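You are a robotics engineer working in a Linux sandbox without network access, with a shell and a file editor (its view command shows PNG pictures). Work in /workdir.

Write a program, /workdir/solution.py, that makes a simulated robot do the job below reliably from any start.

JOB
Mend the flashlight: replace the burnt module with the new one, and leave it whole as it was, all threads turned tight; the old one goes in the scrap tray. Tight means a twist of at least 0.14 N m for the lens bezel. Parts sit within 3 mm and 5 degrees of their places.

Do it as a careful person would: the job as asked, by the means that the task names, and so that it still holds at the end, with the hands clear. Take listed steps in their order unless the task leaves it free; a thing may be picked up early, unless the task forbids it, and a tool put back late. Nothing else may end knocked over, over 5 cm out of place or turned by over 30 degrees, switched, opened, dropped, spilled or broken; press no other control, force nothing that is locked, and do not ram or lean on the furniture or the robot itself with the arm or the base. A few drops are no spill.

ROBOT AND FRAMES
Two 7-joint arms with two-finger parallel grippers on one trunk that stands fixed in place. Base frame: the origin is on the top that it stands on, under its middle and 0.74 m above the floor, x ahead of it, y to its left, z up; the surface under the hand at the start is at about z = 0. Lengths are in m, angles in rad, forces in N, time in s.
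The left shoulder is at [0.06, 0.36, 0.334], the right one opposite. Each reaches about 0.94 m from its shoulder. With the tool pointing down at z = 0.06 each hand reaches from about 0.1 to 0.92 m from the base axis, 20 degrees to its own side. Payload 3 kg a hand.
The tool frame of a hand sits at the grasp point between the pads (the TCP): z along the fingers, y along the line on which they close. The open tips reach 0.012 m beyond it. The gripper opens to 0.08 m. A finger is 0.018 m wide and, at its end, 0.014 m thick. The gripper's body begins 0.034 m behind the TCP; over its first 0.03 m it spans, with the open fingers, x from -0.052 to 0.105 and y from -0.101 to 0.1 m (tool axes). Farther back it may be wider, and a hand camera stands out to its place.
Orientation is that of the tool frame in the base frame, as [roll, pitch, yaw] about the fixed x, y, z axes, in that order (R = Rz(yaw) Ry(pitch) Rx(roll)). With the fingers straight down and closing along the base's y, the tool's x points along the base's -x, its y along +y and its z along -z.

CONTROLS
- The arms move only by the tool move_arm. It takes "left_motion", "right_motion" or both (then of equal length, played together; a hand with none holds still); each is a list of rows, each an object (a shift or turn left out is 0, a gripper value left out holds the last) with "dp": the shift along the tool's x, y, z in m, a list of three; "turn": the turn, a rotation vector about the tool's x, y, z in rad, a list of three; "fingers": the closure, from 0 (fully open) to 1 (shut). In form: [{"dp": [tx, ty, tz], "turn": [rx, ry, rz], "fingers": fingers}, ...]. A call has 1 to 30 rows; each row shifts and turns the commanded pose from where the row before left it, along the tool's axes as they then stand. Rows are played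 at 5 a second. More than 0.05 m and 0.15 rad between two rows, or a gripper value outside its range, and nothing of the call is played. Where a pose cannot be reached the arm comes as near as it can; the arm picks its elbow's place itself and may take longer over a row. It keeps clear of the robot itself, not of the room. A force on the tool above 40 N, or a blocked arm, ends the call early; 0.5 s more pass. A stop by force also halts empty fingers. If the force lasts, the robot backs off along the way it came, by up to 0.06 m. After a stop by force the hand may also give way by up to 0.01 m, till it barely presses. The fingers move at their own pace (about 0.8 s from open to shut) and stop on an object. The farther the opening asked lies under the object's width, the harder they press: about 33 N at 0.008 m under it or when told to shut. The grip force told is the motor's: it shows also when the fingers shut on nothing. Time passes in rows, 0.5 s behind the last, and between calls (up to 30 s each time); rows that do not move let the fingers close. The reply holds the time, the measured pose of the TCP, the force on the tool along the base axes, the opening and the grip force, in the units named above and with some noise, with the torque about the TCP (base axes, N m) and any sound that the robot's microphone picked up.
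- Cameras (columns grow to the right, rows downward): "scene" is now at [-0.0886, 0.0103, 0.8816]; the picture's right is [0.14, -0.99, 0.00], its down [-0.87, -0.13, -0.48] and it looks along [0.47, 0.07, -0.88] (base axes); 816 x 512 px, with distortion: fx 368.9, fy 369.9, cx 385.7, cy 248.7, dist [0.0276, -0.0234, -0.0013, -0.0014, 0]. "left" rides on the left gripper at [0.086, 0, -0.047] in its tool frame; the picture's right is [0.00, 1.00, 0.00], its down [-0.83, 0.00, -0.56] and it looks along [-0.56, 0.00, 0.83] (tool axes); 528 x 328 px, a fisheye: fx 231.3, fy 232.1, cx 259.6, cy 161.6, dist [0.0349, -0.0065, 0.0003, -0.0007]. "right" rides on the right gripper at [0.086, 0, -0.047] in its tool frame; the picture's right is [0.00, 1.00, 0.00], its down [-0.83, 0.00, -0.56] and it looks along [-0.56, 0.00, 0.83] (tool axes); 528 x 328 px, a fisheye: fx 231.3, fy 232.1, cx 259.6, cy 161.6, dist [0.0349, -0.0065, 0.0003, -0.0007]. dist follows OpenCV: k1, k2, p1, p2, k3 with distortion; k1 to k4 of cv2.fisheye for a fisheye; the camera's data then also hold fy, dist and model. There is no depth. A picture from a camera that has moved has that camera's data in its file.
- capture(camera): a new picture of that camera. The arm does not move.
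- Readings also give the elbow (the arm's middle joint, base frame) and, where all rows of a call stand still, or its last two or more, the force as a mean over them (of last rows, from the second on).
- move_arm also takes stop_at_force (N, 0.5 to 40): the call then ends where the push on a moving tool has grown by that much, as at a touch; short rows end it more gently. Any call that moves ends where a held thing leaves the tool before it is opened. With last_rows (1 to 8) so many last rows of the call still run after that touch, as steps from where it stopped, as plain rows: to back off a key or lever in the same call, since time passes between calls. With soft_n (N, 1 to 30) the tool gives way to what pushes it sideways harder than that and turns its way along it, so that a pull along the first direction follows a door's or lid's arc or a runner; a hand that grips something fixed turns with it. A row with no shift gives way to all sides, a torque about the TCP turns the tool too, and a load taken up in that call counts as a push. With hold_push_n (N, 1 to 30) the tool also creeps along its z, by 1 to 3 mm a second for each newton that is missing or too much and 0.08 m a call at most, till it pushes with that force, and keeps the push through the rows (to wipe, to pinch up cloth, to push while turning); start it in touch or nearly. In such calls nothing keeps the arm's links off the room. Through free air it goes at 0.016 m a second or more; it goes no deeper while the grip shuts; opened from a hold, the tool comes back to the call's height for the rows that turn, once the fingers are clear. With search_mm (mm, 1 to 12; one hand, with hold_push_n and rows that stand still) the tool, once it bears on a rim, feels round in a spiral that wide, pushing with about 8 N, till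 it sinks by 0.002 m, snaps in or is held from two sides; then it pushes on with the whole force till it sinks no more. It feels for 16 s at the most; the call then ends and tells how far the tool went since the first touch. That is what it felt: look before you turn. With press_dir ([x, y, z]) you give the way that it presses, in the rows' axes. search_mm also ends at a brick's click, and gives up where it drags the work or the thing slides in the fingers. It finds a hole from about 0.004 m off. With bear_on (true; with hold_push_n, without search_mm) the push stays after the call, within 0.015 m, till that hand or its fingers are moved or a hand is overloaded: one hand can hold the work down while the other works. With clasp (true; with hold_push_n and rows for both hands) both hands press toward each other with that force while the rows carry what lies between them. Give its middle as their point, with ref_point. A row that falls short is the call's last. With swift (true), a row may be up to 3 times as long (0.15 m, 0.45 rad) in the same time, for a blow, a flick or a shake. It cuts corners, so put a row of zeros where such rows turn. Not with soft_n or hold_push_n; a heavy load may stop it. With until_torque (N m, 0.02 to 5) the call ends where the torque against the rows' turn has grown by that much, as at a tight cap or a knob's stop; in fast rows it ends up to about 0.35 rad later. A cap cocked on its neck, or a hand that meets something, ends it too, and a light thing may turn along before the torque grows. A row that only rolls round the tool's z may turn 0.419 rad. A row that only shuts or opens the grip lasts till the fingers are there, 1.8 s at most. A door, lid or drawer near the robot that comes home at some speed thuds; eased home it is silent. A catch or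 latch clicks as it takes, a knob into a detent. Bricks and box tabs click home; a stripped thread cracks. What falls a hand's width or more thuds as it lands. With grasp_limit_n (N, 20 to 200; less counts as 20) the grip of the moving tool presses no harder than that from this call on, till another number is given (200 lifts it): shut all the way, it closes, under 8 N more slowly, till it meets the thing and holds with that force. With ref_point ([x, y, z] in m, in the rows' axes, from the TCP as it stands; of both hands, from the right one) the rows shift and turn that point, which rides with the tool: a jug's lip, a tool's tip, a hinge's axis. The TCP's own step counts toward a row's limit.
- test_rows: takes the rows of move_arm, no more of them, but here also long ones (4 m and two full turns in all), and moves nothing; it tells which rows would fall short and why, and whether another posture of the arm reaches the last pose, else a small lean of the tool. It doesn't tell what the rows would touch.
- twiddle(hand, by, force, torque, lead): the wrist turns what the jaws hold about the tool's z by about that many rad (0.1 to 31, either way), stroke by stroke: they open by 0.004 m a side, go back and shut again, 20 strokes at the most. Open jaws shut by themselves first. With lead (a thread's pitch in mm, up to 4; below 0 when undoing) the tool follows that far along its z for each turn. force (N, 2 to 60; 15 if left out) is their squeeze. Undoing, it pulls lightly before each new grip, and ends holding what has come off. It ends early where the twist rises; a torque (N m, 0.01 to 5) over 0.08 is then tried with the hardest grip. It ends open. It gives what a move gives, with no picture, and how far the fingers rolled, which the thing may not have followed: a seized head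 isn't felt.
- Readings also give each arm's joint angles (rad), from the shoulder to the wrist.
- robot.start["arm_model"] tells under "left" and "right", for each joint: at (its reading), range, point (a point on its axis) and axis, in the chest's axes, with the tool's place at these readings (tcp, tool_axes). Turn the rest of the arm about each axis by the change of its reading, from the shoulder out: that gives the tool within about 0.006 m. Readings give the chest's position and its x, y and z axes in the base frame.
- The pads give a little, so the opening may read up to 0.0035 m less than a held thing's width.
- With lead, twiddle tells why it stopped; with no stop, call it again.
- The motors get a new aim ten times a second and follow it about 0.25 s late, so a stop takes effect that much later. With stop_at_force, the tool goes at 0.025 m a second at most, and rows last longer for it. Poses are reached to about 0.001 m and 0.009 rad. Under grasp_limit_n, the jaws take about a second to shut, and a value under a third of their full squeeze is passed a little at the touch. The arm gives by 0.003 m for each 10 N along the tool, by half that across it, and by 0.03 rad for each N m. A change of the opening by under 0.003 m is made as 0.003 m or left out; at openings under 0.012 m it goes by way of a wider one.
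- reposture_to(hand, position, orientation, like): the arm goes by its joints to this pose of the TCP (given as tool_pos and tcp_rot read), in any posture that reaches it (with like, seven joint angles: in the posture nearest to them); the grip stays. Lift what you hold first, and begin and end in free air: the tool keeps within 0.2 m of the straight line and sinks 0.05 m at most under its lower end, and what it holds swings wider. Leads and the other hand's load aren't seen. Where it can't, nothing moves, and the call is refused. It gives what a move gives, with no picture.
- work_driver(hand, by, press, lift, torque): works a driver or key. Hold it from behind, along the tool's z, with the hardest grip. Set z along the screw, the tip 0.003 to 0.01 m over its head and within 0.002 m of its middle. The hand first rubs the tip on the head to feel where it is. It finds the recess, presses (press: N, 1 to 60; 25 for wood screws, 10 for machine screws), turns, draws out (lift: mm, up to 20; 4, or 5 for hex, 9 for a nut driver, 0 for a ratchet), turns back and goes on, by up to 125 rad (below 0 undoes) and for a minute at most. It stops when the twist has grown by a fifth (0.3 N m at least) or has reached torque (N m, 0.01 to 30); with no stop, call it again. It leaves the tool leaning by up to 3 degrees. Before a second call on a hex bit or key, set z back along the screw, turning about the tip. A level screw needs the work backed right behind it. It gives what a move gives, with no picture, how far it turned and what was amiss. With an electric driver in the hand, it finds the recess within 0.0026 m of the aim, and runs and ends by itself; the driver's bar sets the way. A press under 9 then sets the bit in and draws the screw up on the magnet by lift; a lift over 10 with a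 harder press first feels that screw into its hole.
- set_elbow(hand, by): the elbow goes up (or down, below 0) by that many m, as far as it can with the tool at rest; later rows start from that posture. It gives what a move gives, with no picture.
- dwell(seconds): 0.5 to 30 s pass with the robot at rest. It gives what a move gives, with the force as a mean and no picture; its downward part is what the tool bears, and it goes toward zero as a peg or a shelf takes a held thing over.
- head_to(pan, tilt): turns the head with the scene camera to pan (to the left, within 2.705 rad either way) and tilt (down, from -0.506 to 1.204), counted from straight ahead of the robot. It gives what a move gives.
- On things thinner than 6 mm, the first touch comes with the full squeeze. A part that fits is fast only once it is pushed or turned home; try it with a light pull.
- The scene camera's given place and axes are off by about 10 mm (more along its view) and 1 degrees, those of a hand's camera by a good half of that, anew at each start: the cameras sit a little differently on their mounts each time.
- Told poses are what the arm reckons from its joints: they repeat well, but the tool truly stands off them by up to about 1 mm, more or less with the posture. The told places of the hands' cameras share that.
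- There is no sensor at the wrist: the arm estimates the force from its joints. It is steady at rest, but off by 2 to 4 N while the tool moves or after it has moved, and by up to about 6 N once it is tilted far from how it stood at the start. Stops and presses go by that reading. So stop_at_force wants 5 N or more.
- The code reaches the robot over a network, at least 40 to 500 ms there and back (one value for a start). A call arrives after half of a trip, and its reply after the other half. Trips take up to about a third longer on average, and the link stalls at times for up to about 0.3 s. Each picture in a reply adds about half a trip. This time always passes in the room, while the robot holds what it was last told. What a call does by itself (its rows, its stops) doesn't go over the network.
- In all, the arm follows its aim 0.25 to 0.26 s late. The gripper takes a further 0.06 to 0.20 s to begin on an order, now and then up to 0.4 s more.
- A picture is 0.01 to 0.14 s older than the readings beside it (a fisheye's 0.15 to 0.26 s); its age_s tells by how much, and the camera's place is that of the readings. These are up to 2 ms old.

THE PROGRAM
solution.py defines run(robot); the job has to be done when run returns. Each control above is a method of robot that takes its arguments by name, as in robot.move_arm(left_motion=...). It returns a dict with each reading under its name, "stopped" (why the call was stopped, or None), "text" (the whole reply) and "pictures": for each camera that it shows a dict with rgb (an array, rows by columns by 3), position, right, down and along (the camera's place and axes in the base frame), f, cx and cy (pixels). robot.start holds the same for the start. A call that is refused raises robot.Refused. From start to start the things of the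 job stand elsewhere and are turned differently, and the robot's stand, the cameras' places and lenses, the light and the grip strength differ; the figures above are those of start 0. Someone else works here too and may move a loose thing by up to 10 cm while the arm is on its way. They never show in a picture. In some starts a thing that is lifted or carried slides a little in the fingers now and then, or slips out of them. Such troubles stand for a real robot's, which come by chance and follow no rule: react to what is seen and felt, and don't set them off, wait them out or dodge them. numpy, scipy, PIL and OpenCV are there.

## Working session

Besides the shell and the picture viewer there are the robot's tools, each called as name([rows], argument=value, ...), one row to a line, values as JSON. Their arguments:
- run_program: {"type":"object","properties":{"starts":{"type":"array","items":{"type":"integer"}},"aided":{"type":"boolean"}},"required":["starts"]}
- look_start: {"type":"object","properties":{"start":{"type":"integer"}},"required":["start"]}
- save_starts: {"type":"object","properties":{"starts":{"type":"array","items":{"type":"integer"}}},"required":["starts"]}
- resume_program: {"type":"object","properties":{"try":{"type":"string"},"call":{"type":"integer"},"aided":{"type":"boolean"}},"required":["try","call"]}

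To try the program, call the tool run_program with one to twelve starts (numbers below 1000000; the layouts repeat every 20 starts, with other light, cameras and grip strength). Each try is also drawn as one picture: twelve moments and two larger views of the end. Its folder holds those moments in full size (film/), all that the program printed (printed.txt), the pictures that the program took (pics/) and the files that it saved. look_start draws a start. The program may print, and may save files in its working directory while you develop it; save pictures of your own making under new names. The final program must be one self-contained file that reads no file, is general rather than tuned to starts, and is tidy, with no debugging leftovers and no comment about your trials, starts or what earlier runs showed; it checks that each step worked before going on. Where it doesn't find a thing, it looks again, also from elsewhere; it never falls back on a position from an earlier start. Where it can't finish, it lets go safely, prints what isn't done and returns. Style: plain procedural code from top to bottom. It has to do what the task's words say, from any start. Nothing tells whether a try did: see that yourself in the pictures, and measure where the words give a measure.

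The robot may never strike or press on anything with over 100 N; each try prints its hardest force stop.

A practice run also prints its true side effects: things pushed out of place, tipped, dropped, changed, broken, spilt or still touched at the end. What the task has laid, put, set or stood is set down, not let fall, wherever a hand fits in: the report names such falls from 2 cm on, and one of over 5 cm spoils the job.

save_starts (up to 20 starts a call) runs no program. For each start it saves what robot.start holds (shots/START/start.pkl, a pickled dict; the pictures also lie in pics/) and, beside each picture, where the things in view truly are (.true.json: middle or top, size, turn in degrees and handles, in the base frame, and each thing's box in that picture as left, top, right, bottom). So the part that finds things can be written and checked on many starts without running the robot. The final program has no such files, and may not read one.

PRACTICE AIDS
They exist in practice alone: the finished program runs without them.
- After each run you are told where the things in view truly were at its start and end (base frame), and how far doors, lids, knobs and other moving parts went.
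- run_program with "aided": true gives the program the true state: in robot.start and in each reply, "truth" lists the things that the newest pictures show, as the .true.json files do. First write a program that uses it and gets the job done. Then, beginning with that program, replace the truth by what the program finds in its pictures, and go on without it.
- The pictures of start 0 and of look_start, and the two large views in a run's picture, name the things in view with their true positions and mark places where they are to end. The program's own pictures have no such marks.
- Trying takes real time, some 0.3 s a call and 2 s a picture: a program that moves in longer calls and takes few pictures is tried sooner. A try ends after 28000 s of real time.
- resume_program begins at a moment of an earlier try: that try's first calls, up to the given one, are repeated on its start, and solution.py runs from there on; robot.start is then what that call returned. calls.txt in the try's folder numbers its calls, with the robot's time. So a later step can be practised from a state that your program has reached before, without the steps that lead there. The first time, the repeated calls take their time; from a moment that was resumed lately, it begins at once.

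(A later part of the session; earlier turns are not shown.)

View /workdir/my/sheet0.png

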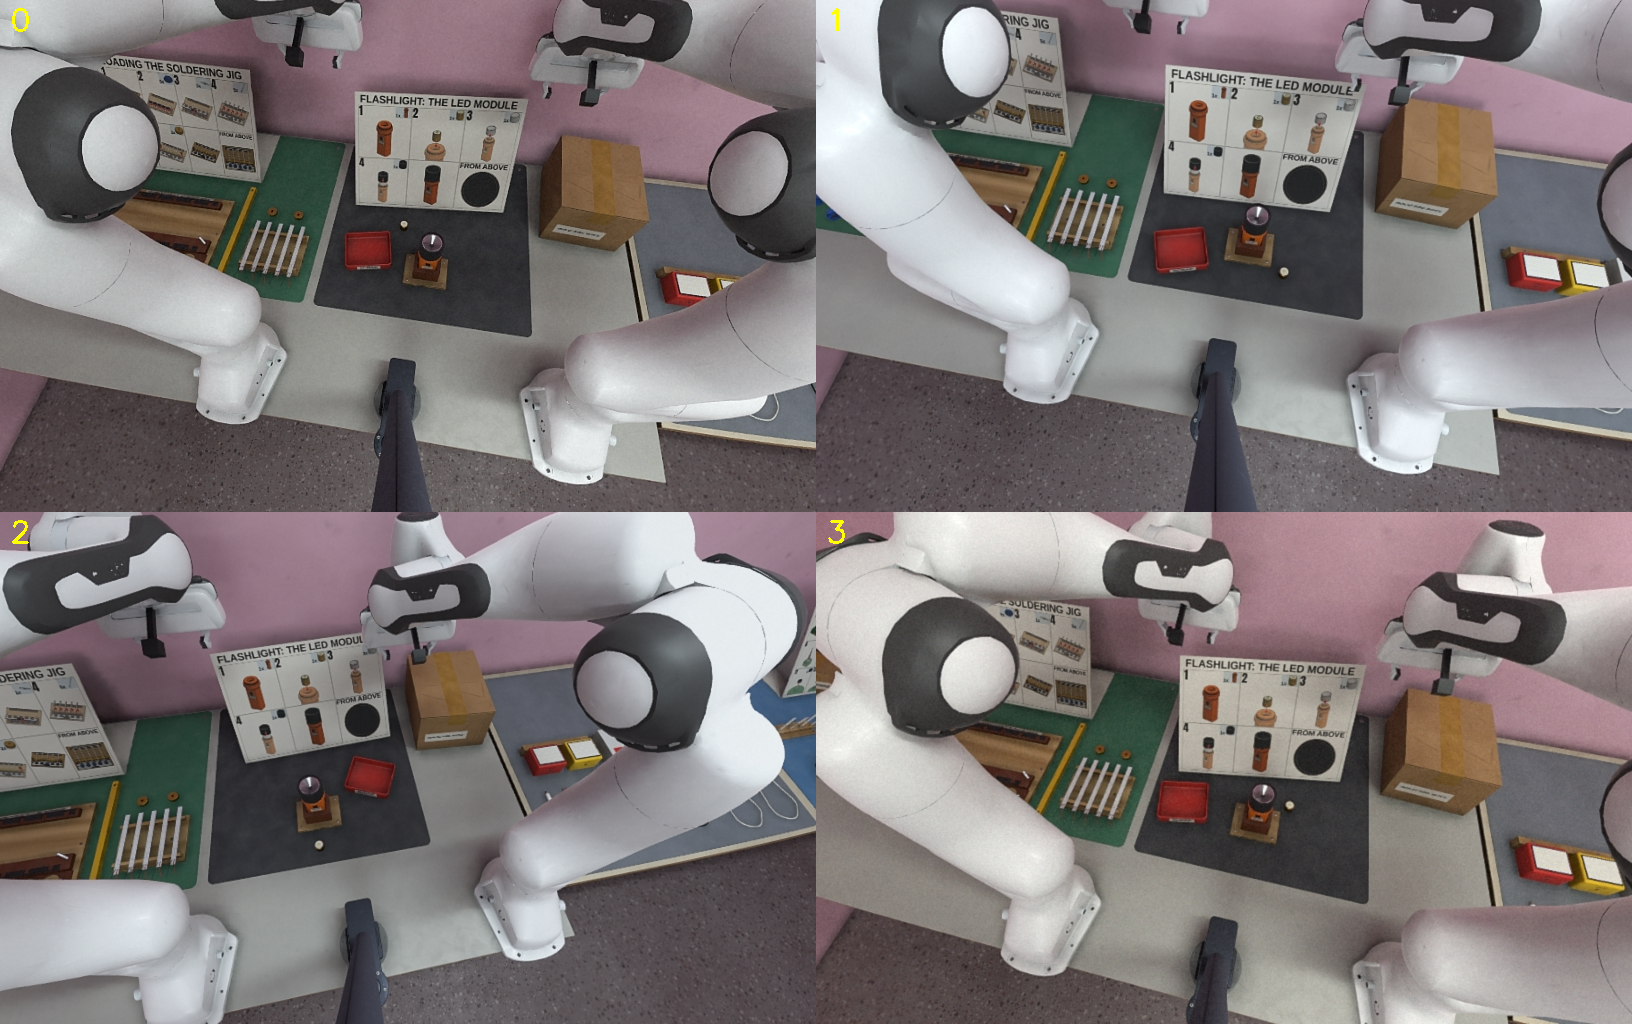

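View /workdir/my/sheet12.png

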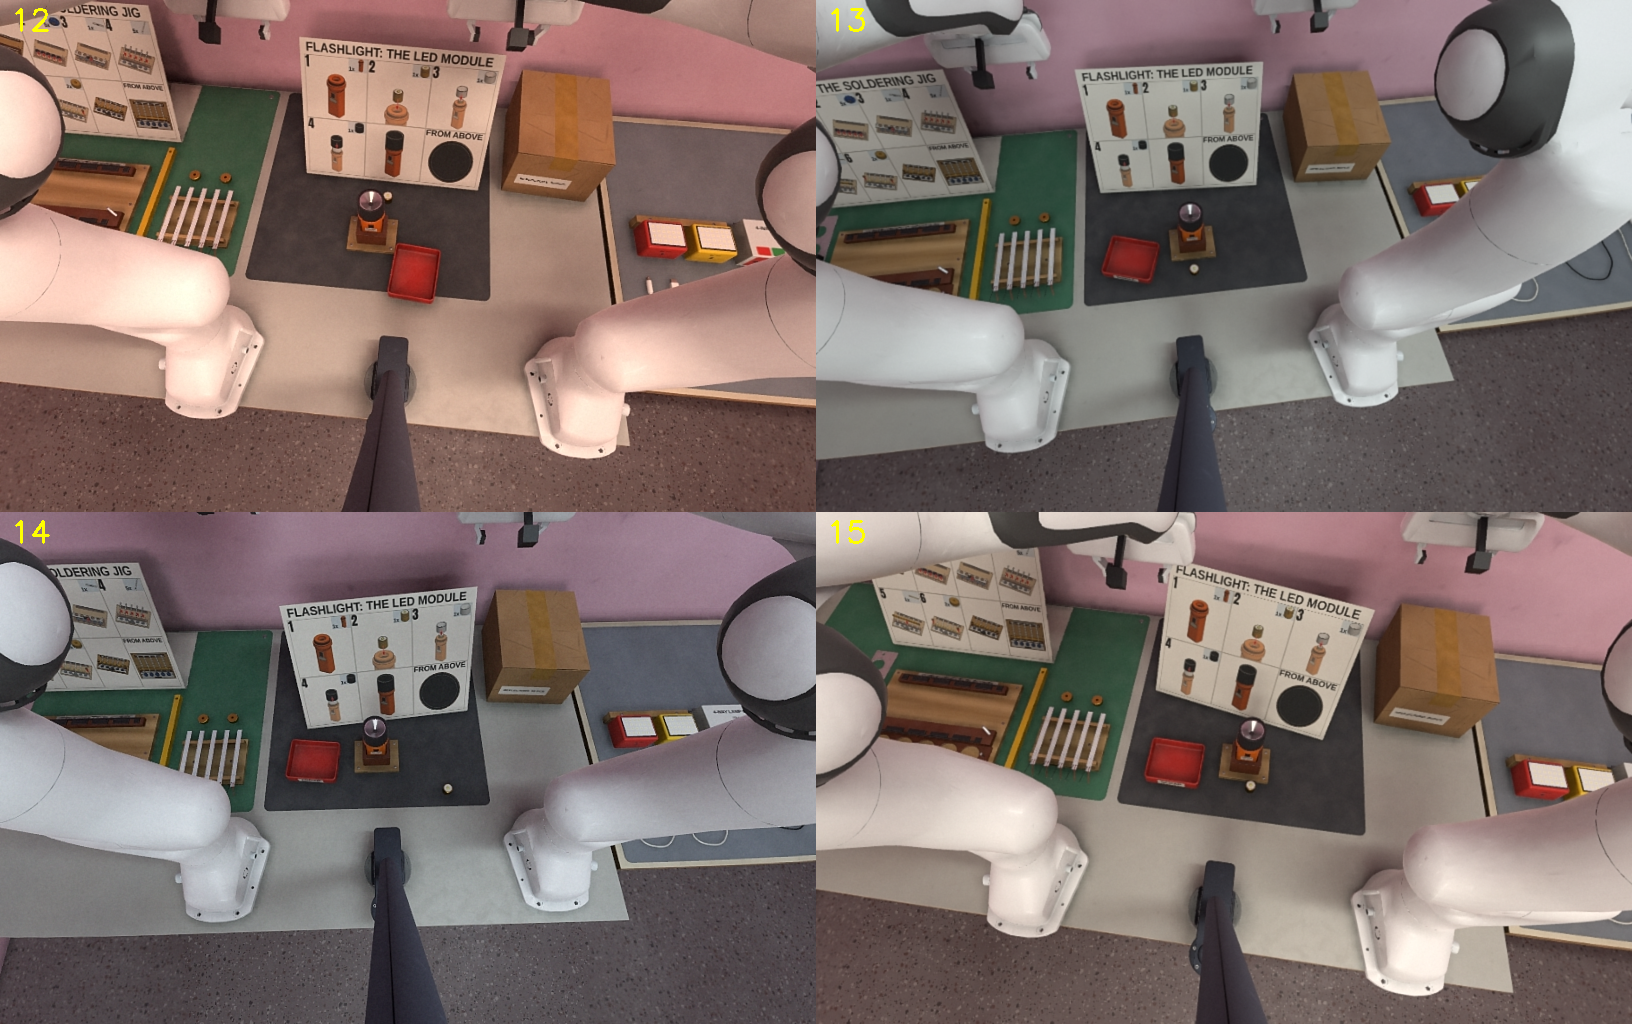

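```bash
cd /workdir; python3 -c "
import cv2,numpy as np
i=cv2.imread('shots/12/pics/000_scene.png')[30:310,280:520]
a=cv2.resize(i,None,fx=4,fy=4,interpolation=cv2.INTER_CUBIC)
cv2.imwrite('my/z.png',a)
ims=[cv2.imread(f'shots/{s}/pics/000_{c}.png') for s,c in [(10,'right'),(11,'right'),(17,'right'),(4,'left')]]
cv2.imwrite('my/z2.png',cv2.resize(np.vstack([np.hstack(ims[:2]),np.hstack(ims[2:])]),None,fx=1.5,fy=1.5))
"
```

```text
(no output)
```

View /workdir/my/z.png

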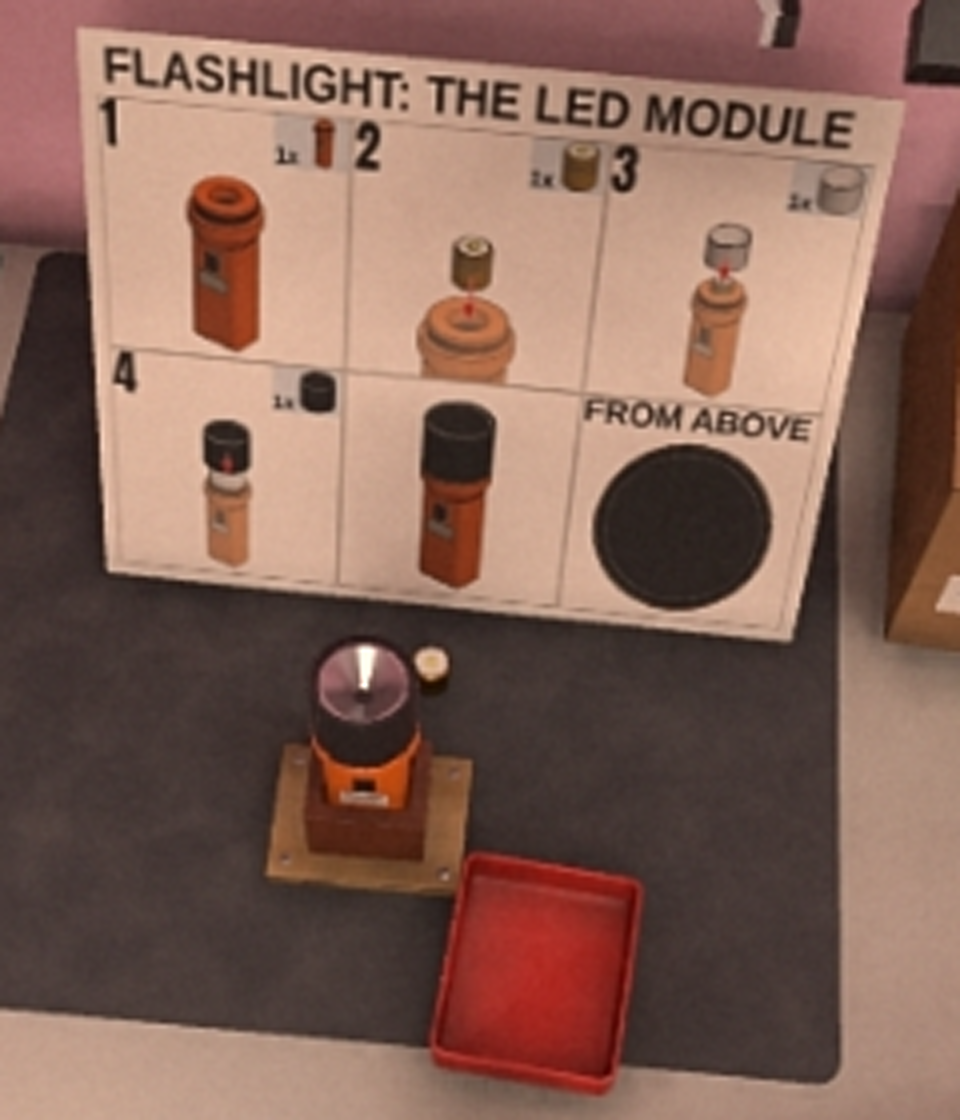

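View /workdir/my/z2.png

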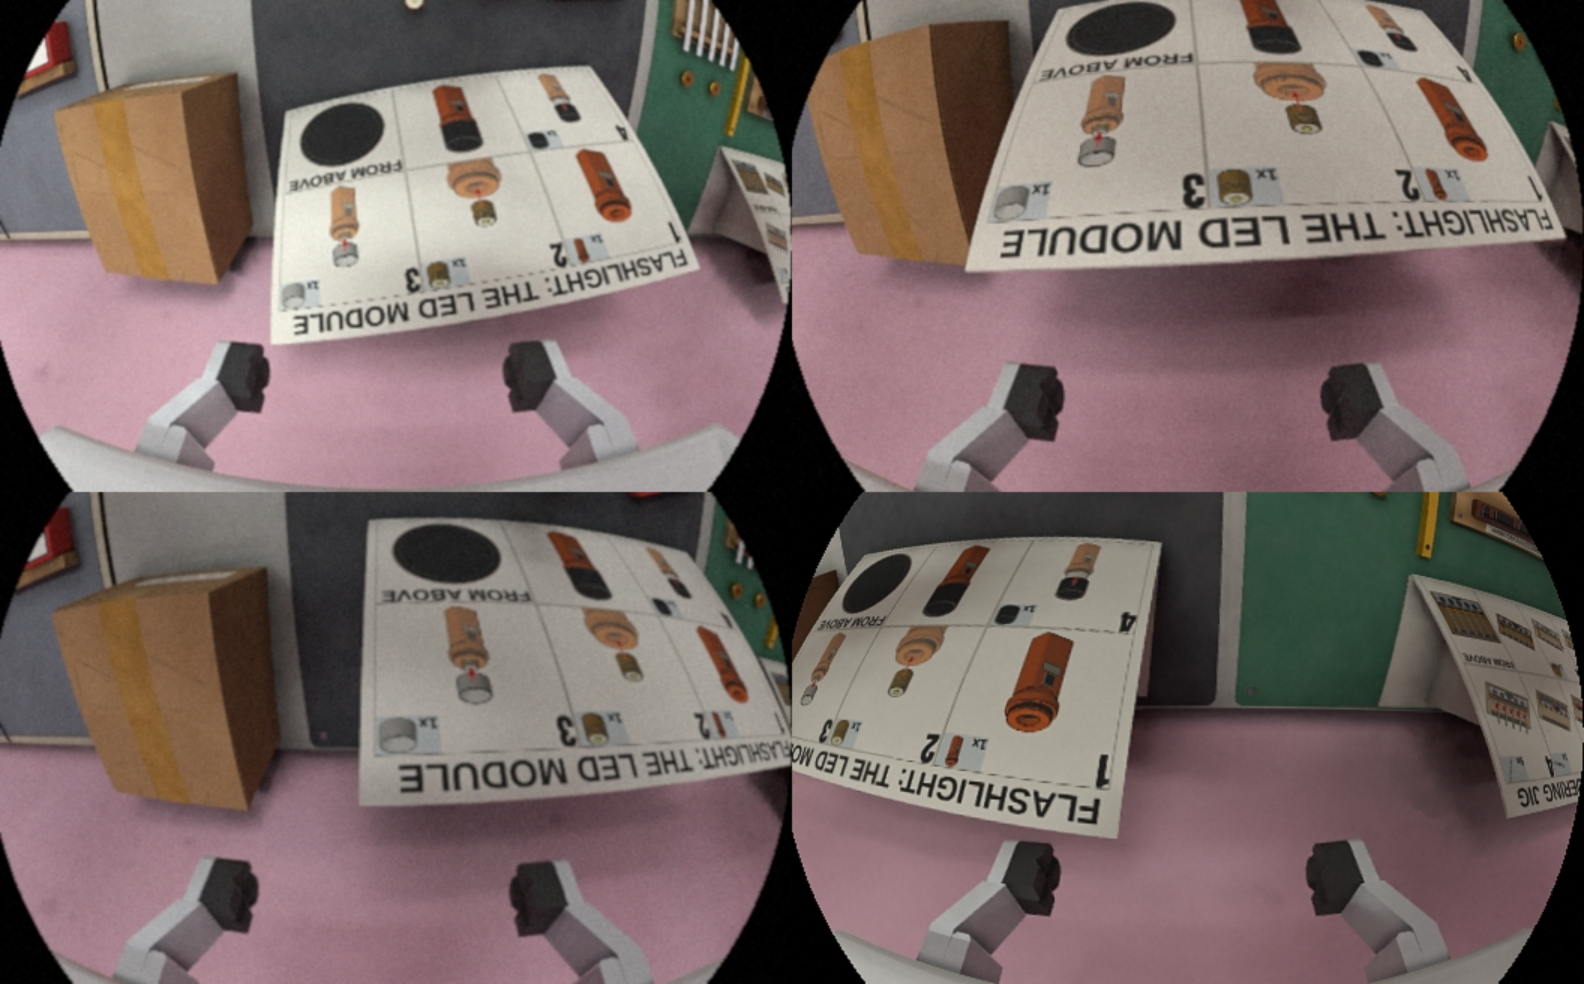

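```bash
mkdir -p /workdir/dev; cd /workdir/dev; cat > base.py <<'EOF'
import math, time, pickle
import numpy as np, cv2
from scipy.spatial.transform import Rotation as Rot

S = {}
def keep(r):
    S['r'] = r
    return r
def pose(hand):
    r = S['r']
    return np.array(r[hand+'_tool_pos'], float), Rot.from_euler('xyz', r[hand+'_tcp_rot']).as_matrix()
def down(yaw=0.0, lean=0.0):
    return Rot.from_euler('z', yaw).as_matrix() @ np.diag([-1.0, 1.0, -1.0]) @ Rot.from_euler('y', lean).as_matrix()
def rows_to(hand, p, R, step=0.04, ang=0.14, fingers=None):
    p0, R0 = pose(hand)
    rv = Rot.from_matrix(R0.T @ R).as_rotvec()
    d = np.asarray(p, float) - p0
    n = max(1, int(math.ceil(max(np.linalg.norm(d)/step, np.linalg.norm(rv)/ang))))
    rows = []
    Rc = R0
    for i in range(n):
        row = {'dp': (Rc.T @ d / n).tolist(), 'turn': (rv/n).tolist()}
        if fingers is not None: row['fingers'] = fingers
        rows.append(row)
        Rc = Rc @ Rot.from_rotvec(rv/n).as_matrix()
    return rows
def brief(tag, hand):
    r = S['r']
    p, R = pose(hand)
    extra = [l for l in r['text'].split('\n') if not l.startswith(('left_', 'right_', 'chest', 'head', 't:'))]
    print(tag, 't', r['t'], 'p', p.tolist(), 'rot', r[hand+'_tcp_rot'], 'F', r[hand+'_force'], 'M', r[hand+'_moment'], 'w', r[hand+'_gripper_width'], 'g', r[hand+'_finger_force'], 'q7', r[hand+'_joint angles'][6], 'stop', r['stopped'], extra, list(r.get('pictures', {})))
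def go(robot, hand, p, R, step=0.04, ang=0.14, fingers=None, **kw):
    rows = rows_to(hand, p, R, step, ang, fingers)
    for i in range(0, len(rows), 30):
        r = keep(robot.move_arm(**{hand+'_motion': rows[i:i+30]}, **kw))
        if r['stopped']: break
    brief('go %s' % np.round(p, 4).tolist(), hand)
    return r
def grip(robot, hand, f, **kw):
    keep(robot.move_arm(**{hand+'_motion': [{'fingers': f}]}, **kw))
    brief('grip %s' % f, hand)
def snap(robot, cam, name):
    r = keep(robot.capture(camera=cam))
    pickle.dump(dict(r), open(name+'.pkl', 'wb'))
    return r
def truth(r, name):
    for t in r.get('truth', []):
        if t['name'] == name: return t
def show_truth(r):
    for t in r.get('truth', []):
        if any(k in t['name'] for k in ('module', 'bezel', 'reflector')) and 'carton' not in t['name']: print('    ', t)
EOF
cat > e1.py <<'EOF'
def run(robot):
    keep(robot.start)
    print(robot.start.get('truth'))
    F = np.array([0.325, -0.03])
    h = 'left'
    go(robot, h, [0.33, 0.2, 0.38], down(0))
    print(S['r']['text'])
    go(robot, h, [F[0], F[1], 0.30], down(0))
    snap(robot, h, 'a0')
    print(S['r']['text'])
    go(robot, h, [F[0], F[1], 0.21], down(0))
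    snap(robot, h, 'a1')
    go(robot, h, [F[0], F[1], 0.21], down(-1.57))
    snap(robot, h, 'a2')
    go(robot, h, [F[0], F[1], 0.21], down(-3.0))
    snap(robot, h, 'a3')
    go(robot, h, [F[0], F[1], 0.21], down(-1.57))
    go(robot, h, [F[0], F[1], 0.148], down(-1.57), step=0.015)
    snap(robot, h, 'a4')
    grip(robot, h, 1.0)
    snap(robot, h, 'a5')
    snap(robot, 'scene', 'a6')
    r = keep(robot.twiddle(hand=h, by=-3.0, force=20, torque=1.0, lead=-2.0))
    brief('tw', h); print(r['text']); show_truth(r)
    r = snap(robot, h, 'a7'); show_truth(r)
EOF
cat base.py e1.py > ../solution.py
```

```text
(no output)
```

run_program(starts=[0], aided=true)

```text
start 0: the program crashed; ended at 4 s after 3 calls; force stops 0; side effects: none; picture: runs/002_start0/film.png
truly, at the start (base frame, m): new module middle [0.45, 0.044, 0.013], turned 136.0 degrees; reflector middle [0.325, -0.03, 0.144], turned -90.0 degrees; lens bezel middle [0.325, -0.03, 0.142], turned -90.0 degrees; burnt module middle [0.325, -0.03, 0.131], turned -90.0 degrees; scrap tray top [0.358, 0.127, 0.006], turned -78.0 degrees; carton of reflectors middle [0.59, -0.435, 0.075], turned -94.0 degrees; flashlight leaflet middle [0.619, -0.011, 0.135], turned -85.0 degrees; brass thumb nut middle [0.44, 0.34, 0.009], turned -90.0 degrees; brass thumb nut middle [0.44, 0.415, 0.009], turned -90.0 degrees
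truly, at the end (base frame, m): new module middle [0.45, 0.044, 0.013], turned 136.0 degrees; reflector middle [0.325, -0.03, 0.144], turned -90.0 degrees; lens bezel middle [0.325, -0.03, 0.142], turned -90.0 degrees; burnt module middle [0.325, -0.03, 0.131], turned -90.0 degrees; scrap tray top [0.358, 0.127, 0.006], turned -78.0 degrees; flashlight middle [0.325, -0.03, 0.071], turned -90.0 degrees; carton of reflectors middle [0.59, -0.435, 0.075], turned -94.0 degrees; scrap tray middle [0.358, 0.127, 0.016], turned -78.0 degrees; flashlight leaflet middle [0.619, -0.011, 0.135], turned -85.0 degrees; short led strip middle [0.31, 0.312, 0.027], turned 180.0 degrees
0.0, 0.15]}, {'name': 'flashlight leaflet', 'centre': [0.619, -0.011, 0.135], 'size': [0.42, 0.193, 0.265], 'yaw': -85.0, 'tilt': 0, 'foot_top_z': [0.002, 0.267]}, {'name': 'brass thumb nut', 'centre': [0.44, 0.34, 0.009], 'size': [0.026, 0.026, 0.013], 'yaw': -90.0, 'tilt': 0, 'foot_top_z': [0.002, 0.015]}, {'name': 'brass thumb nut', 'centre': [0.44, 0.415, 0.009], 'size': [0.026, 0.026, 0.013], 'yaw': -90.0, 'tilt': 0, 'foot_top_z': [0.002, 0.015]}]
go [0.33, 0.2, 0.38] t 2.0 p [0.3292, 0.1996, 0.3795] rot [-3.141, 0.004, -3.142] F [0.1, 1.1, 0.4] M [-0.01, -0.05, 0.01] w 0.0799 g 0.0 q7 0.368 stop None ["left joints allow a turn about the tool's z of: [5.236, -2.269]"] []
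t: 2.0
left_tool_pos: [0.3292, 0.1996, 0.3795]
left_tcp_rot: [-3.141, 0.004, -3.142]
left_force: [0.1, 1.1, 0.4]
left_moment: [-0.01, -0.05, 0.01]
left_gripper_width: 0.0799
left_finger_force: 0.0
left_joint angles: [0.251, -0.815, 0.232, 2.642, 0.175, 1.302, 0.368]
left_elbow: [-0.1141, 0.3849, 0.6089]
right_tool_pos: [0.6238, -0.2745, 0.3435]
right_tcp_rot: [3.141, 0.0, -3.141]
right_force: [-0.2, 0.8, -0.2]
right_moment: [-0.08, -0.07, 0.11]
right_gripper_width: 0.0799
right_finger_force: 0.1
right_joint angles: [0.073, 0.059, 0.08, 1.967, -0.005, 1.115, 0.155]
right_elbow: [0.16, -0.3461, 0.6451]
left joints allow a turn about the tool's z of: [5.236, -2.269]
chest position: [0.0001, -0.0, 0.3339]
chest axes: [[1.0, 0.0001, 0.0], [-0.0001, 1.0, 0.0], [0.0, 0.0, 1.0]]
head pan, tilt: [0.145, 1.073]
go [0.325, -0.03, 0.3] t 4.0 p [0.3255, -0.0299, 0.3014] rot [3.14, -0.002, -3.14] F [1.2, 2.1, -0.1] M [-0.2, 0.16, 0.08] w 0.0799 g 0.1 q7 0.836 stop None ["left joints allow a turn about the tool's z of: [4.538, -1.745]"] []
taken
Traceback (most recent call last):
  File "solution.py", line 62, in run
    go(robot, h, [F[0], F[1], 0.21], down(0))
    ~~^^^^^^^^^^^^^^^^^^^^^^^^^^^^^^^^^^^^^^^
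  File "solution.py", line 33, in go
    rows = rows_to(hand, p, R, step, ang, fingers)
  File "solution.py", line 15, in rows_to
    p0, R0 = pose(hand)
             ~~~~^^^^^^
  File "solution.py", line 11, in pose
    return np.array(r[hand+'_tool_pos'], float), Rot.from_euler('xyz', r[hand+'_tcp_rot']).as_matrix()
                    ~^^^^^^^^^^^^^^^^^^
KeyError: 'left_tool_pos'
```

run_program(starts=[0], aided=true)

```text
start 0: the program ran to its end; ended at 39 s after 17 calls; force stops 0; side effects: none; picture: runs/003_start0/film.png
truly, at the start (base frame, m): new module middle [0.45, 0.044, 0.013], turned 136.0 degrees; reflector middle [0.325, -0.03, 0.144], turned -90.0 degrees; lens bezel middle [0.325, -0.03, 0.142], turned -90.0 degrees; burnt module middle [0.325, -0.03, 0.131], turned -90.0 degrees; scrap tray top [0.358, 0.127, 0.006], turned -78.0 degrees; carton of reflectors middle [0.59, -0.435, 0.075], turned -94.0 degrees; flashlight leaflet middle [0.619, -0.011, 0.135], turned -85.0 degrees; brass thumb nut middle [0.44, 0.34, 0.009], turned -90.0 degrees; brass thumb nut middle [0.44, 0.415, 0.009], turned -90.0 degrees
truly, at the end (base frame, m): new module middle [0.45, 0.044, 0.013], turned 136.0 degrees; reflector middle [0.325, -0.03, 0.144], turned -89.0 degrees; lens bezel middle [0.325, -0.03, 0.143], turned 82.0 degrees; scrap tray top [0.358, 0.127, 0.006], turned -78.0 degrees; flashlight middle [0.325, -0.03, 0.071], turned -89.0 degrees; scrap tray middle [0.358, 0.127, 0.016], turned -78.0 degrees; flashlight leaflet middle [0.619, -0.011, 0.135], turned -85.0 degrees; carton of reflectors middle [0.59, -0.435, 0.075], turned -94.0 degrees; short led strip middle [0.31, 0.312, 0.027], turned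 180.0 degrees; short led strip middle [0.31, 0.343, 0.027], turned 180.0 degrees; brass thumb nut middle [0.44, 0.34, 0.009], turned -90.0 degrees; short led strip middle [0.31, 0.374, 0.027], turned 180.0 degrees
go [0.33, 0.2, 0.38] t 2.0 p [0.3292, 0.1996, 0.3795] rot [-3.141, 0.004, -3.142] F [0.1, 1.1, 0.4] M [-0.01, -0.05, 0.01] w 0.0799 g 0.0 q7 0.368 stop None [] []
go [0.325, -0.03, 0.3] t 4.0 p [0.3255, -0.0299, 0.3014] rot [3.14, -0.002, -3.14] F [1.2, 2.1, -0.1] M [-0.2, 0.16, 0.08] w 0.0799 g 0.1 q7 0.836 stop None [] []
go [0.325, -0.03, 0.21] t 5.3 p [0.3244, -0.0305, 0.2097] rot [3.141, 0.0, 3.141] F [0.7, 0.9, 0.0] M [-0.16, 0.09, -0.05] w 0.0799 g 0.0 q7 0.935 stop None [] []
go [0.325, -0.03, 0.21] t 8.4 p [0.3258, -0.0297, 0.2095] rot [-3.138, 0.0, 1.571] F [0.1, 0.7, 1.2] M [-0.09, -0.15, 0.09] w 0.0799 g 0.0 q7 -0.634 stop None [] []
go [0.325, -0.03, 0.21] t 11.3 p [0.3249, -0.0298, 0.2094] rot [3.138, -0.002, 0.14] F [-0.3, 1.6, -0.4] M [-0.16, -0.02, -0.07] w 0.0799 g 0.0 q7 -2.058 stop None [] []
go [0.325, -0.03, 0.21] t 14.2 p [0.3249, -0.0298, 0.2101] rot [-3.14, 0.002, 1.576] F [-0.5, -0.3, -0.1] M [-0.02, -0.08, -0.01] w 0.0799 g 0.1 q7 -0.627 stop None [] []
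go [0.325, -0.03, 0.148] t 15.8 p [0.3251, -0.03, 0.1486] rot [-3.14, 0.0, 1.571] F [0.2, 1.2, 0.6] M [-0.11, 0.12, 0.03] w 0.0799 g 0.0 q7 -0.504 stop None [] []
grip 1.0 t 17.7 p [0.3253, -0.0299, 0.1484] rot [-3.14, 0.002, 1.571] F [0.4, 1.2, 0.7] M [-0.12, 0.13, 0.03] w 0.0559 g 32.4 q7 -0.504 stop None [] []
tw t 38.6 p [0.3253, -0.0297, 0.1487] rot [3.141, 0.002, 2.478] F [0.5, 0.6, 0.1] M [-0.03, -0.13, -0.09] w 0.0705 g 0.1 q7 0.387 stop None ['fingers rolled: -3.002', 'strokes: 3'] []
     {'name': 'new module', 'centre': [0.45, 0.044, 0.013], 'size': [0.022, 0.022, 0.022], 'yaw': 136.0, 'tilt': 0, 'foot_top_z': [0.002, 0.024]}
     {'name': 'reflector', 'centre': [0.325, -0.03, 0.144], 'size': [0.044, 0.044, 0.028], 'yaw': -89.0, 'tilt': 0, 'foot_top_z': [0.13, 0.158]}
     {'name': 'lens bezel', 'centre': [0.325, -0.03, 0.143], 'size': [0.056, 0.056, 0.043], 'yaw': 82.0, 'tilt': 0, 'foot_top_z': [0.121, 0.164]}
     {'name': 'new module', 'centre': [0.45, 0.044, 0.013], 'size': [0.022, 0.022, 0.022], 'yaw': 136.0, 'tilt': 0, 'foot_top_z': [0.002, 0.024]}
     {'name': 'reflector', 'centre': [0.325, -0.03, 0.144], 'size': [0.044, 0.044, 0.028], 'yaw': -89.0, 'tilt': 0, 'foot_top_z': [0.13, 0.158]}
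     {'name': 'lens bezel', 'centre': [0.325, -0.03, 0.143], 'size': [0.056, 0.056, 0.043], 'yaw': 82.0, 'tilt': 0, 'foot_top_z': [0.121, 0.164]}
```

```bash
cd /workdir; cat > dev/sheet.py <<'EOF'
import sys,cv2,numpy as np,glob
out,scale,cols=sys.argv[1],float(sys.argv[2]),int(sys.argv[3])
ims=[]
for f in sys.argv[4:]:
    i=cv2.imread(f)
    if i.shape[:2]!=(328,528): i=cv2.resize(i,(528,328),interpolation=cv2.INTER_AREA)
    i=cv2.resize(i,None,fx=scale,fy=scale,interpolation=cv2.INTER_CUBIC if scale>1 else cv2.INTER_AREA)
    cv2.putText(i,f.split('/')[-1],(5,15),0,0.5,(0,255,255),1)
    ims.append(i)
while len(ims)%cols: ims.append(ims[0]*0)
cv2.imwrite(out,np.vstack([np.hstack(ims[k:k+cols]) for k in range(0,len(ims),cols)]))
EOF
ls runs/003_start0/pics; cat runs/003_start0/calls.txt | cut -c1-150; python3 dev/sheet.py my/z.png 1.5 2 $(ls runs/003_start0/pics/*left.png | tail -n 7 | head -6)
```

```text
000_left.json
000_left.png
000_right.json
000_right.png
000_scene.json
000_scene.png
003_left.json
003_left.png
006_left.json
006_left.png
008_left.json
008_left.png
011_left.json
011_left.png
014_left.json
014_left.png
017_left.json
017_left.png
018_scene.json
018_scene.png
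021_left.json
021_left.png
1 2.0 s move_arm
2 4.0 s move_arm
3 4.1 s capture
4 5.3 s move_arm
5 5.4 s capture
6 8.4 s move_arm
7 8.5 s capture
8 11.3 s move_arm
9 11.4 s capture
10 14.2 s move_arm
11 15.8 s move_arm
12 15.9 s capture
13 17.7 s move_arm
14 17.8 s capture
15 17.9 s capture
16 38.6 s twiddle
17 38.7 s capture
```

View /workdir/my/z.png

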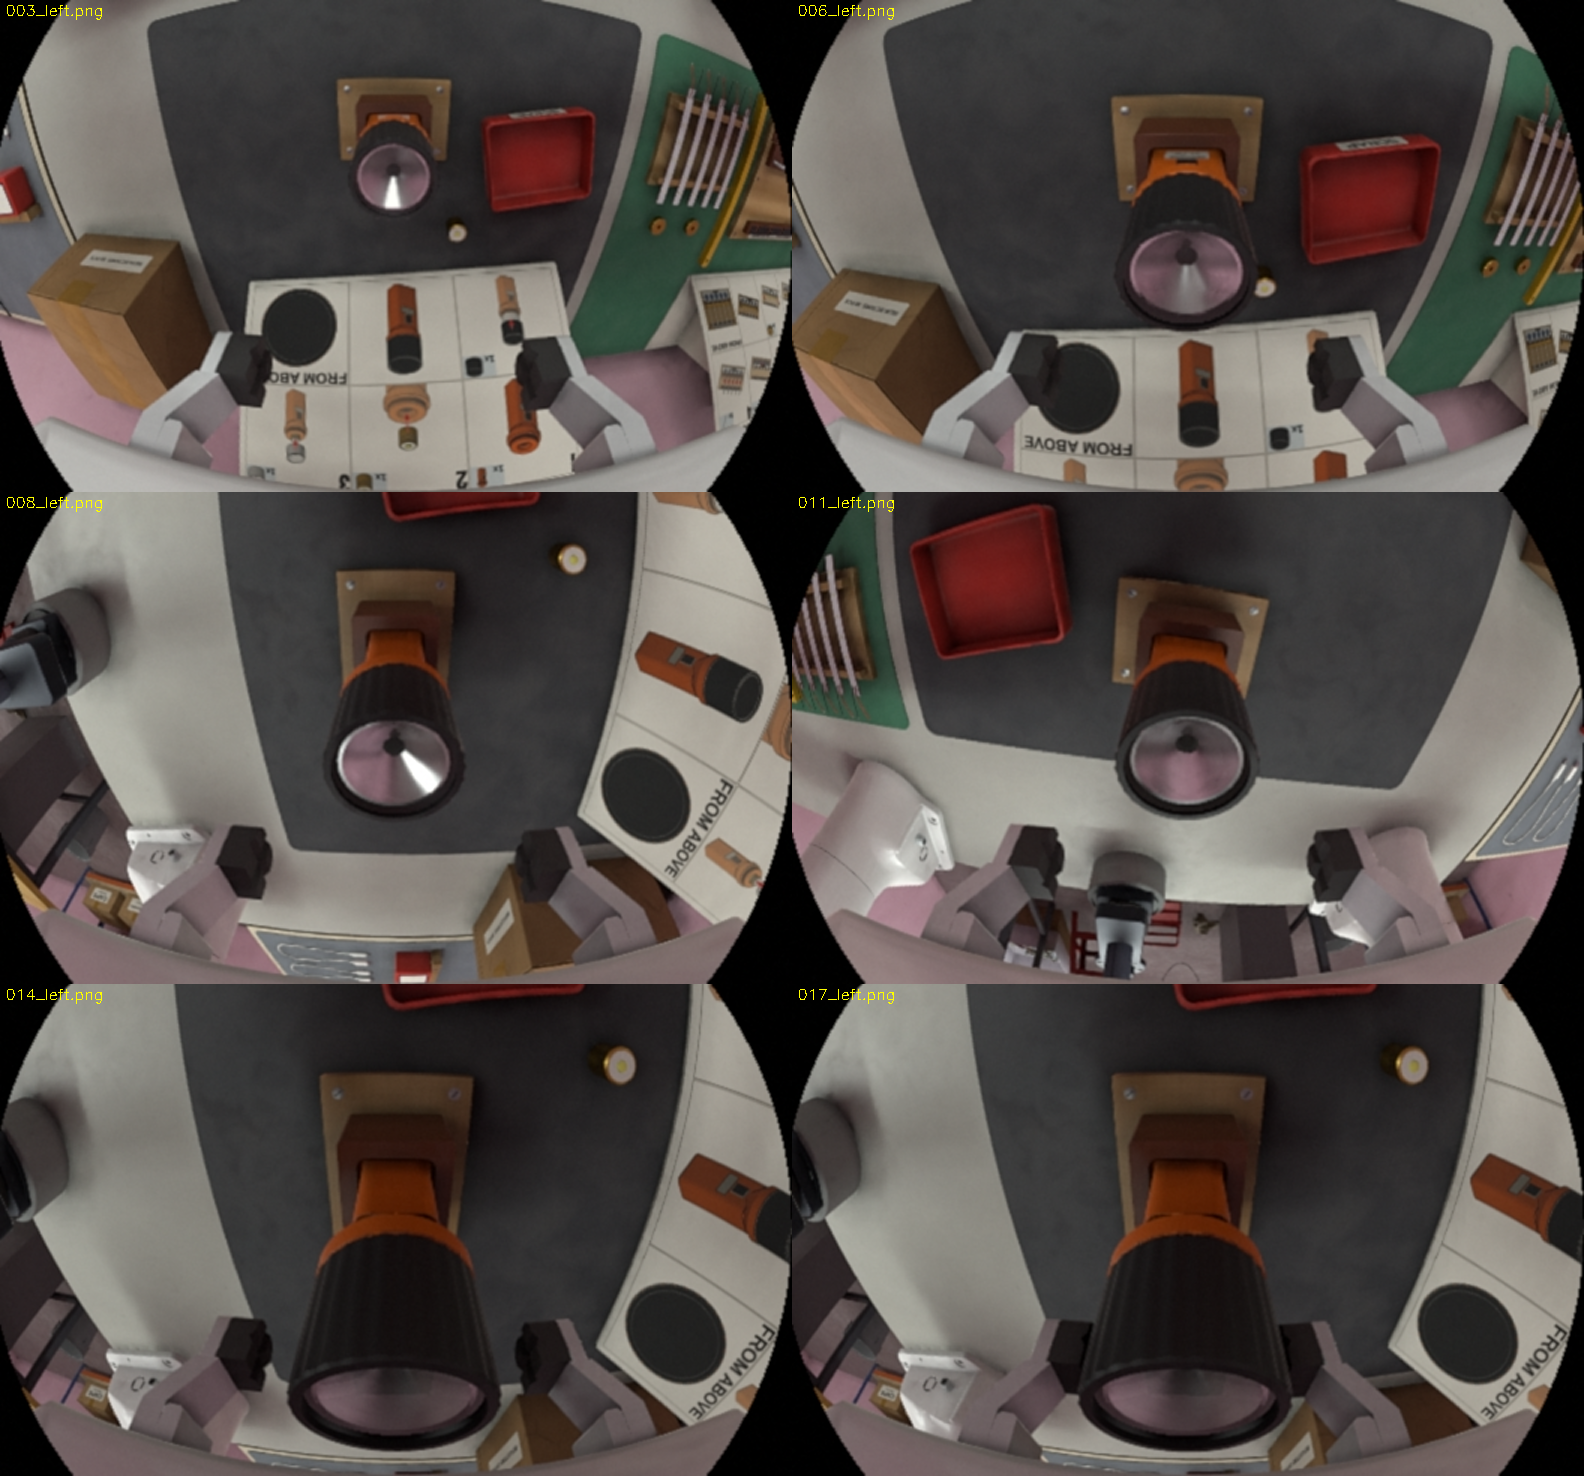

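```bash
cd /workdir/dev; python3 - <<'EOF'
s=open('base.py').read()
s=s.replace("print('    ', t)","print('    ', t['name'], t['centre'], t['yaw'], t['tilt'], t['foot_top_z'])")
open('base.py','w').write(s)
EOF
cat > e2.py <<'EOF'
def run(robot):
    keep(robot.start)
    F = np.array([0.325, -0.03])
    h = 'left'
    for i in range(8):
        r = keep(robot.twiddle(hand=h, by=-3.14, force=20, torque=1.0, lead=-2.0))
        brief('tw', h); show_truth(r)
        if r[h+'_finger_force'] > 5: break
    snap(robot, h, 'b0')
    p, R = pose(h)
    go(robot, h, p + [0, 0, 0.05], R, step=0.005, stop_at_force=10)
    r = snap(robot, h, 'b1'); show_truth(r)
    go(robot, h, [0.3, 0.25, 0.3], down(-1.57))
    h = 'right'
    go(robot, h, [0.33, -0.2, 0.36], down(0))
    go(robot, h, [F[0], F[1], 0.22], down(1.2))
    r = snap(robot, h, 'b2'); show_truth(r)
    go(robot, h, [F[0], F[1], 0.148], down(1.2), step=0.015)
    r = snap(robot, h, 'b3'); show_truth(r)
    grip(robot, h, 1.0, grasp_limit_n=20)
    p, R = pose(h)
    go(robot, h, p + [0, 0, 0.05], R, step=0.005, stop_at_force=10)
    r = snap(robot, h, 'b4'); show_truth(r)
EOF
cat base.py e2.py > ../solution.py
```

```text
(no output)
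```

resume_program(try="003_start0", call=16, aided=true)

```text
start 0: the program ran to its end; ended at 93 s after 14 calls; force stops 0; side effects: hand lamp was pushed out of place; lamp bezel is still touched; picture: runs/004_start0/film.png
truly, at the start (base frame, m): new module middle [0.45, 0.044, 0.013], turned 136.0 degrees; reflector middle [0.325, -0.03, 0.144], turned -90.0 degrees; lens bezel middle [0.325, -0.03, 0.142], turned -90.0 degrees; burnt module middle [0.325, -0.03, 0.131], turned -90.0 degrees; scrap tray top [0.358, 0.127, 0.006], turned -78.0 degrees; carton of reflectors middle [0.59, -0.435, 0.075], turned -94.0 degrees; flashlight leaflet middle [0.619, -0.011, 0.135], turned -85.0 degrees; brass thumb nut middle [0.44, 0.34, 0.009], turned -90.0 degrees; brass thumb nut middle [0.44, 0.415, 0.009], turned -90.0 degrees
truly, at the end (base frame, m): new module middle [0.45, 0.044, 0.013], turned 136.0 degrees; reflector middle [0.299, 0.25, 0.294], turned 139.0 degrees; lens bezel middle [0.299, 0.25, 0.293], turned -90.0 degrees; scrap tray top [0.358, 0.127, 0.006], turned -78.0 degrees; flashlight middle [0.298, 0.25, 0.221], turned 139.0 degrees; scrap tray middle [0.358, 0.127, 0.016], turned -78.0 degrees; short led strip middle [0.31, 0.312, 0.027], turned 180.0 degrees; short led strip middle [0.31, 0.343, 0.027], turned 180.0 degrees; short led strip middle [0.31, 0.374, 0.027], turned 180.0 degrees; flashlight leaflet middle [0.619, -0.011, 0.135], turned -85.0 degrees; short led strip middle [0.31, 0.405, 0.027], turned 180.0 degrees; short led strip middle [0.31, 0.436, 0.027], turned 180.0 degrees; pressure bar middle [0.365, 0.492, 0.009], turned 0.0 degrees
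0.325, -0.03, 0.143] -98.0 0 [0.122, 0.165]
     burnt module [0.325, -0.03, 0.131] -89.0 0 [0.12, 0.142]
tw t 73.8 p [0.3251, -0.0299, 0.1543] rot [3.136, 0.004, -2.409] F [0.6, 1.2, -3.8] M [-0.28, 0.1, -0.17] w 0.0559 g 19.3 q7 1.759 stop it has come off its thread and is still held ['fingers rolled: -2.443', 'strokes: 2', 'stopped: it has come off its thread and is still held'] []
     new module [0.45, 0.044, 0.013] 136.0 0 [0.002, 0.024]
     reflector [0.324, -0.03, 0.148] -89.0 0 [0.134, 0.162]
     lens bezel [0.324, -0.03, 0.148] 42.0 0 [0.127, 0.17]
     burnt module [0.324, -0.03, 0.135] -89.0 0 [0.124, 0.146]
go [0.3251, -0.0299, 0.2043] t 76.5 p [0.3253, -0.0304, 0.2051] rot [3.136, 0.004, -2.409] F [-0.5, 1.4, -2.5] M [-0.28, -0.09, -0.16] w 0.0559 g 32.8 q7 1.698 stop None [] []
     new module [0.45, 0.044, 0.013] 136.0 0 [0.002, 0.024]
     reflector [0.324, -0.031, 0.199] -89.0 0 [0.185, 0.213]
     lens bezel [0.325, -0.03, 0.199] 42.0 0 [0.177, 0.22]
go [0.3, 0.25, 0.3] t 80.6 p [0.299, 0.2499, 0.2996] rot [3.141, 0.004, 1.574] F [-0.4, 0.0, -3.9] M [0.09, -0.24, -0.11] w 0.0559 g 32.7 q7 -0.908 stop None [] []
go [0.33, -0.2, 0.36] t 82.8 p [0.3293, -0.2, 0.36] rot [3.141, 0.005, 3.14] F [-0.2, 0.4, 0.3] M [0.2, 0.09, 0.02] w 0.0799 g 0.0 q7 0.374 stop None [] []
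go [0.325, -0.03, 0.22] t 85.2 p [0.3241, -0.0297, 0.2196] rot [3.133, -0.007, -1.943] F [-0.2, -0.6, -0.4] M [0.18, -0.07, 0.12] w 0.0799 g 0.3 q7 -0.382 stop None [] []
     new module [0.45, 0.044, 0.013] 136.0 0 [0.002, 0.024]
     reflector [0.299, 0.25, 0.294] 139.0 0 [0.279, 0.308]
     lens bezel [0.299, 0.25, 0.293] -90.0 0 [0.272, 0.315]
go [0.325, -0.03, 0.148] t 86.9 p [0.326, -0.0296, 0.1477] rot [-3.141, 0.0, -1.939] F [-0.7, 0.0, -0.2] M [0.07, 0.02, 0.23] w 0.0799 g 0.0 q7 -0.318 stop None [] []
     new module [0.45, 0.044, 0.013] 136.0 0 [0.002, 0.024]
     reflector [0.299, 0.25, 0.294] 139.0 0 [0.279, 0.308]
     lens bezel [0.299, 0.25, 0.293] -90.0 0 [0.272, 0.315]
grip 1.0 t 90.5 p [0.326, -0.0296, 0.1476] rot [-3.135, 0.005, -1.939] F [0.4, 0.3, -0.1] M [0.11, 0.09, 0.15] w 0.0 g 0.1 q7 -0.307 stop None [] []
go [0.326, -0.0296, 0.1976] t 93.0 p [0.3252, -0.0297, 0.1978] rot [-3.135, 0.005, -1.939] F [0.4, 0.7, -0.1] M [-0.04, 0.08, 0.03] w 0.0 g 0.0 q7 -0.363 stop None [] []
     new module [0.45, 0.044, 0.013] 136.0 0 [0.002, 0.024]
     reflector [0.299, 0.25, 0.294] 139.0 0 [0.279, 0.308]
     lens bezel [0.299, 0.25, 0.293] -90.0 0 [0.272, 0.315]
```

```bash
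cd /workdir; head -20 runs/004_start0/printed.txt | cut -c1-300; ls runs/004_start0/pics runs/004_start0/film; python3 dev/sheet.py my/z.png 1.5 2 $(ls runs/004_start0/pics/*.png | tail -n 5 | head -4)
```

```text
tw t 57.2 p [0.3256, -0.0298, 0.1499] rot [3.138, 0.003, -2.756] F [-0.2, 0.6, -0.1] M [-0.14, 0.08, -0.14] w 0.0705 g 0.1 q7 1.422 stop None ['fingers rolled: -3.142', 'strokes: 2'] []
     new module [0.45, 0.044, 0.013] 136.0 0 [0.002, 0.024]
     reflector [0.325, -0.03, 0.144] -89.0 0 [0.13, 0.158]
     lens bezel [0.325, -0.03, 0.143] -98.0 0 [0.122, 0.165]
     burnt module [0.325, -0.03, 0.131] -89.0 0 [0.12, 0.142]
tw t 73.8 p [0.3251, -0.0299, 0.1543] rot [3.136, 0.004, -2.409] F [0.6, 1.2, -3.8] M [-0.28, 0.1, -0.17] w 0.0559 g 19.3 q7 1.759 stop it has come off its thread and is still held ['fingers rolled: -2.443', 'strokes: 2', 'stopped: it has come off its thread and is still held'] []
     new module [0.45, 0.044, 0.013] 136.0 0 [0.002, 0.024]
     reflector [0.324, -0.03, 0.148] -89.0 0 [0.134, 0.162]
     lens bezel [0.324, -0.03, 0.148] 42.0 0 [0.127, 0.17]
     burnt module [0.324, -0.03, 0.135] -89.0 0 [0.124, 0.146]
go [0.3251, -0.0299, 0.2043] t 76.5 p [0.3253, -0.0304, 0.2051] rot [3.136, 0.004, -2.409] F [-0.5, 1.4, -2.5] M [-0.28, -0.09, -0.16] w 0.0559 g 32.8 q7 1.698 stop None [] []
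     new module [0.45, 0.044, 0.013] 136.0 0 [0.002, 0.024]
     reflector [0.324, -0.031, 0.199] -89.0 0 [0.185, 0.213]
     lens bezel [0.325, -0.03, 0.199] 42.0 0 [0.177, 0.22]
go [0.3, 0.25, 0.3] t 80.6 p [0.299, 0.2499, 0.2996] rot [3.141, 0.004, 1.574] F [-0.4, 0.0, -3.9] M [0.09, -0.24, -0.11] w 0.0559 g 32.7 q7 -0.908 stop None [] []
go [0.33, -0.2, 0.36] t 82.8 p [0.3293, -0.2, 0.36] rot [3.141, 0.005, 3.14] F [-0.2, 0.4, 0.3] M [0.2, 0.09, 0.02] w 0.0799 g 0.0 q7 0.374 stop None [] []
go [0.325, -0.03, 0.22] t 85.2 p [0.3241, -0.0297, 0.2196] rot [3.133, -0.007, -1.943] F [-0.2, -0.6, -0.4] M [0.18, -0.07, 0.12] w 0.0799 g 0.3 q7 -0.382 stop None [] []
     new module [0.45, 0.044, 0.013] 136.0 0 [0.002, 0.024]
     reflector [0.299, 0.25, 0.294] 139.0 0 [0.279, 0.308]
     lens bezel [0.299, 0.25, 0.293] -90.0 0 [0.272, 0.315]
runs/004_start0/film:
00_0s.png
01_5s.png
02_11s.png
03_18s.png
04_39s.png
05_57s.png
06_57s.png
07_74s.png
08_81s.png
09_87s.png
10_93s.png
11_93s.png

runs/004_start0/pics:
026_left.json
026_left.png
028_left.json
028_left.png
033_right.json
033_right.png
036_right.json
036_right.png
040_right.json
040_right.png
```

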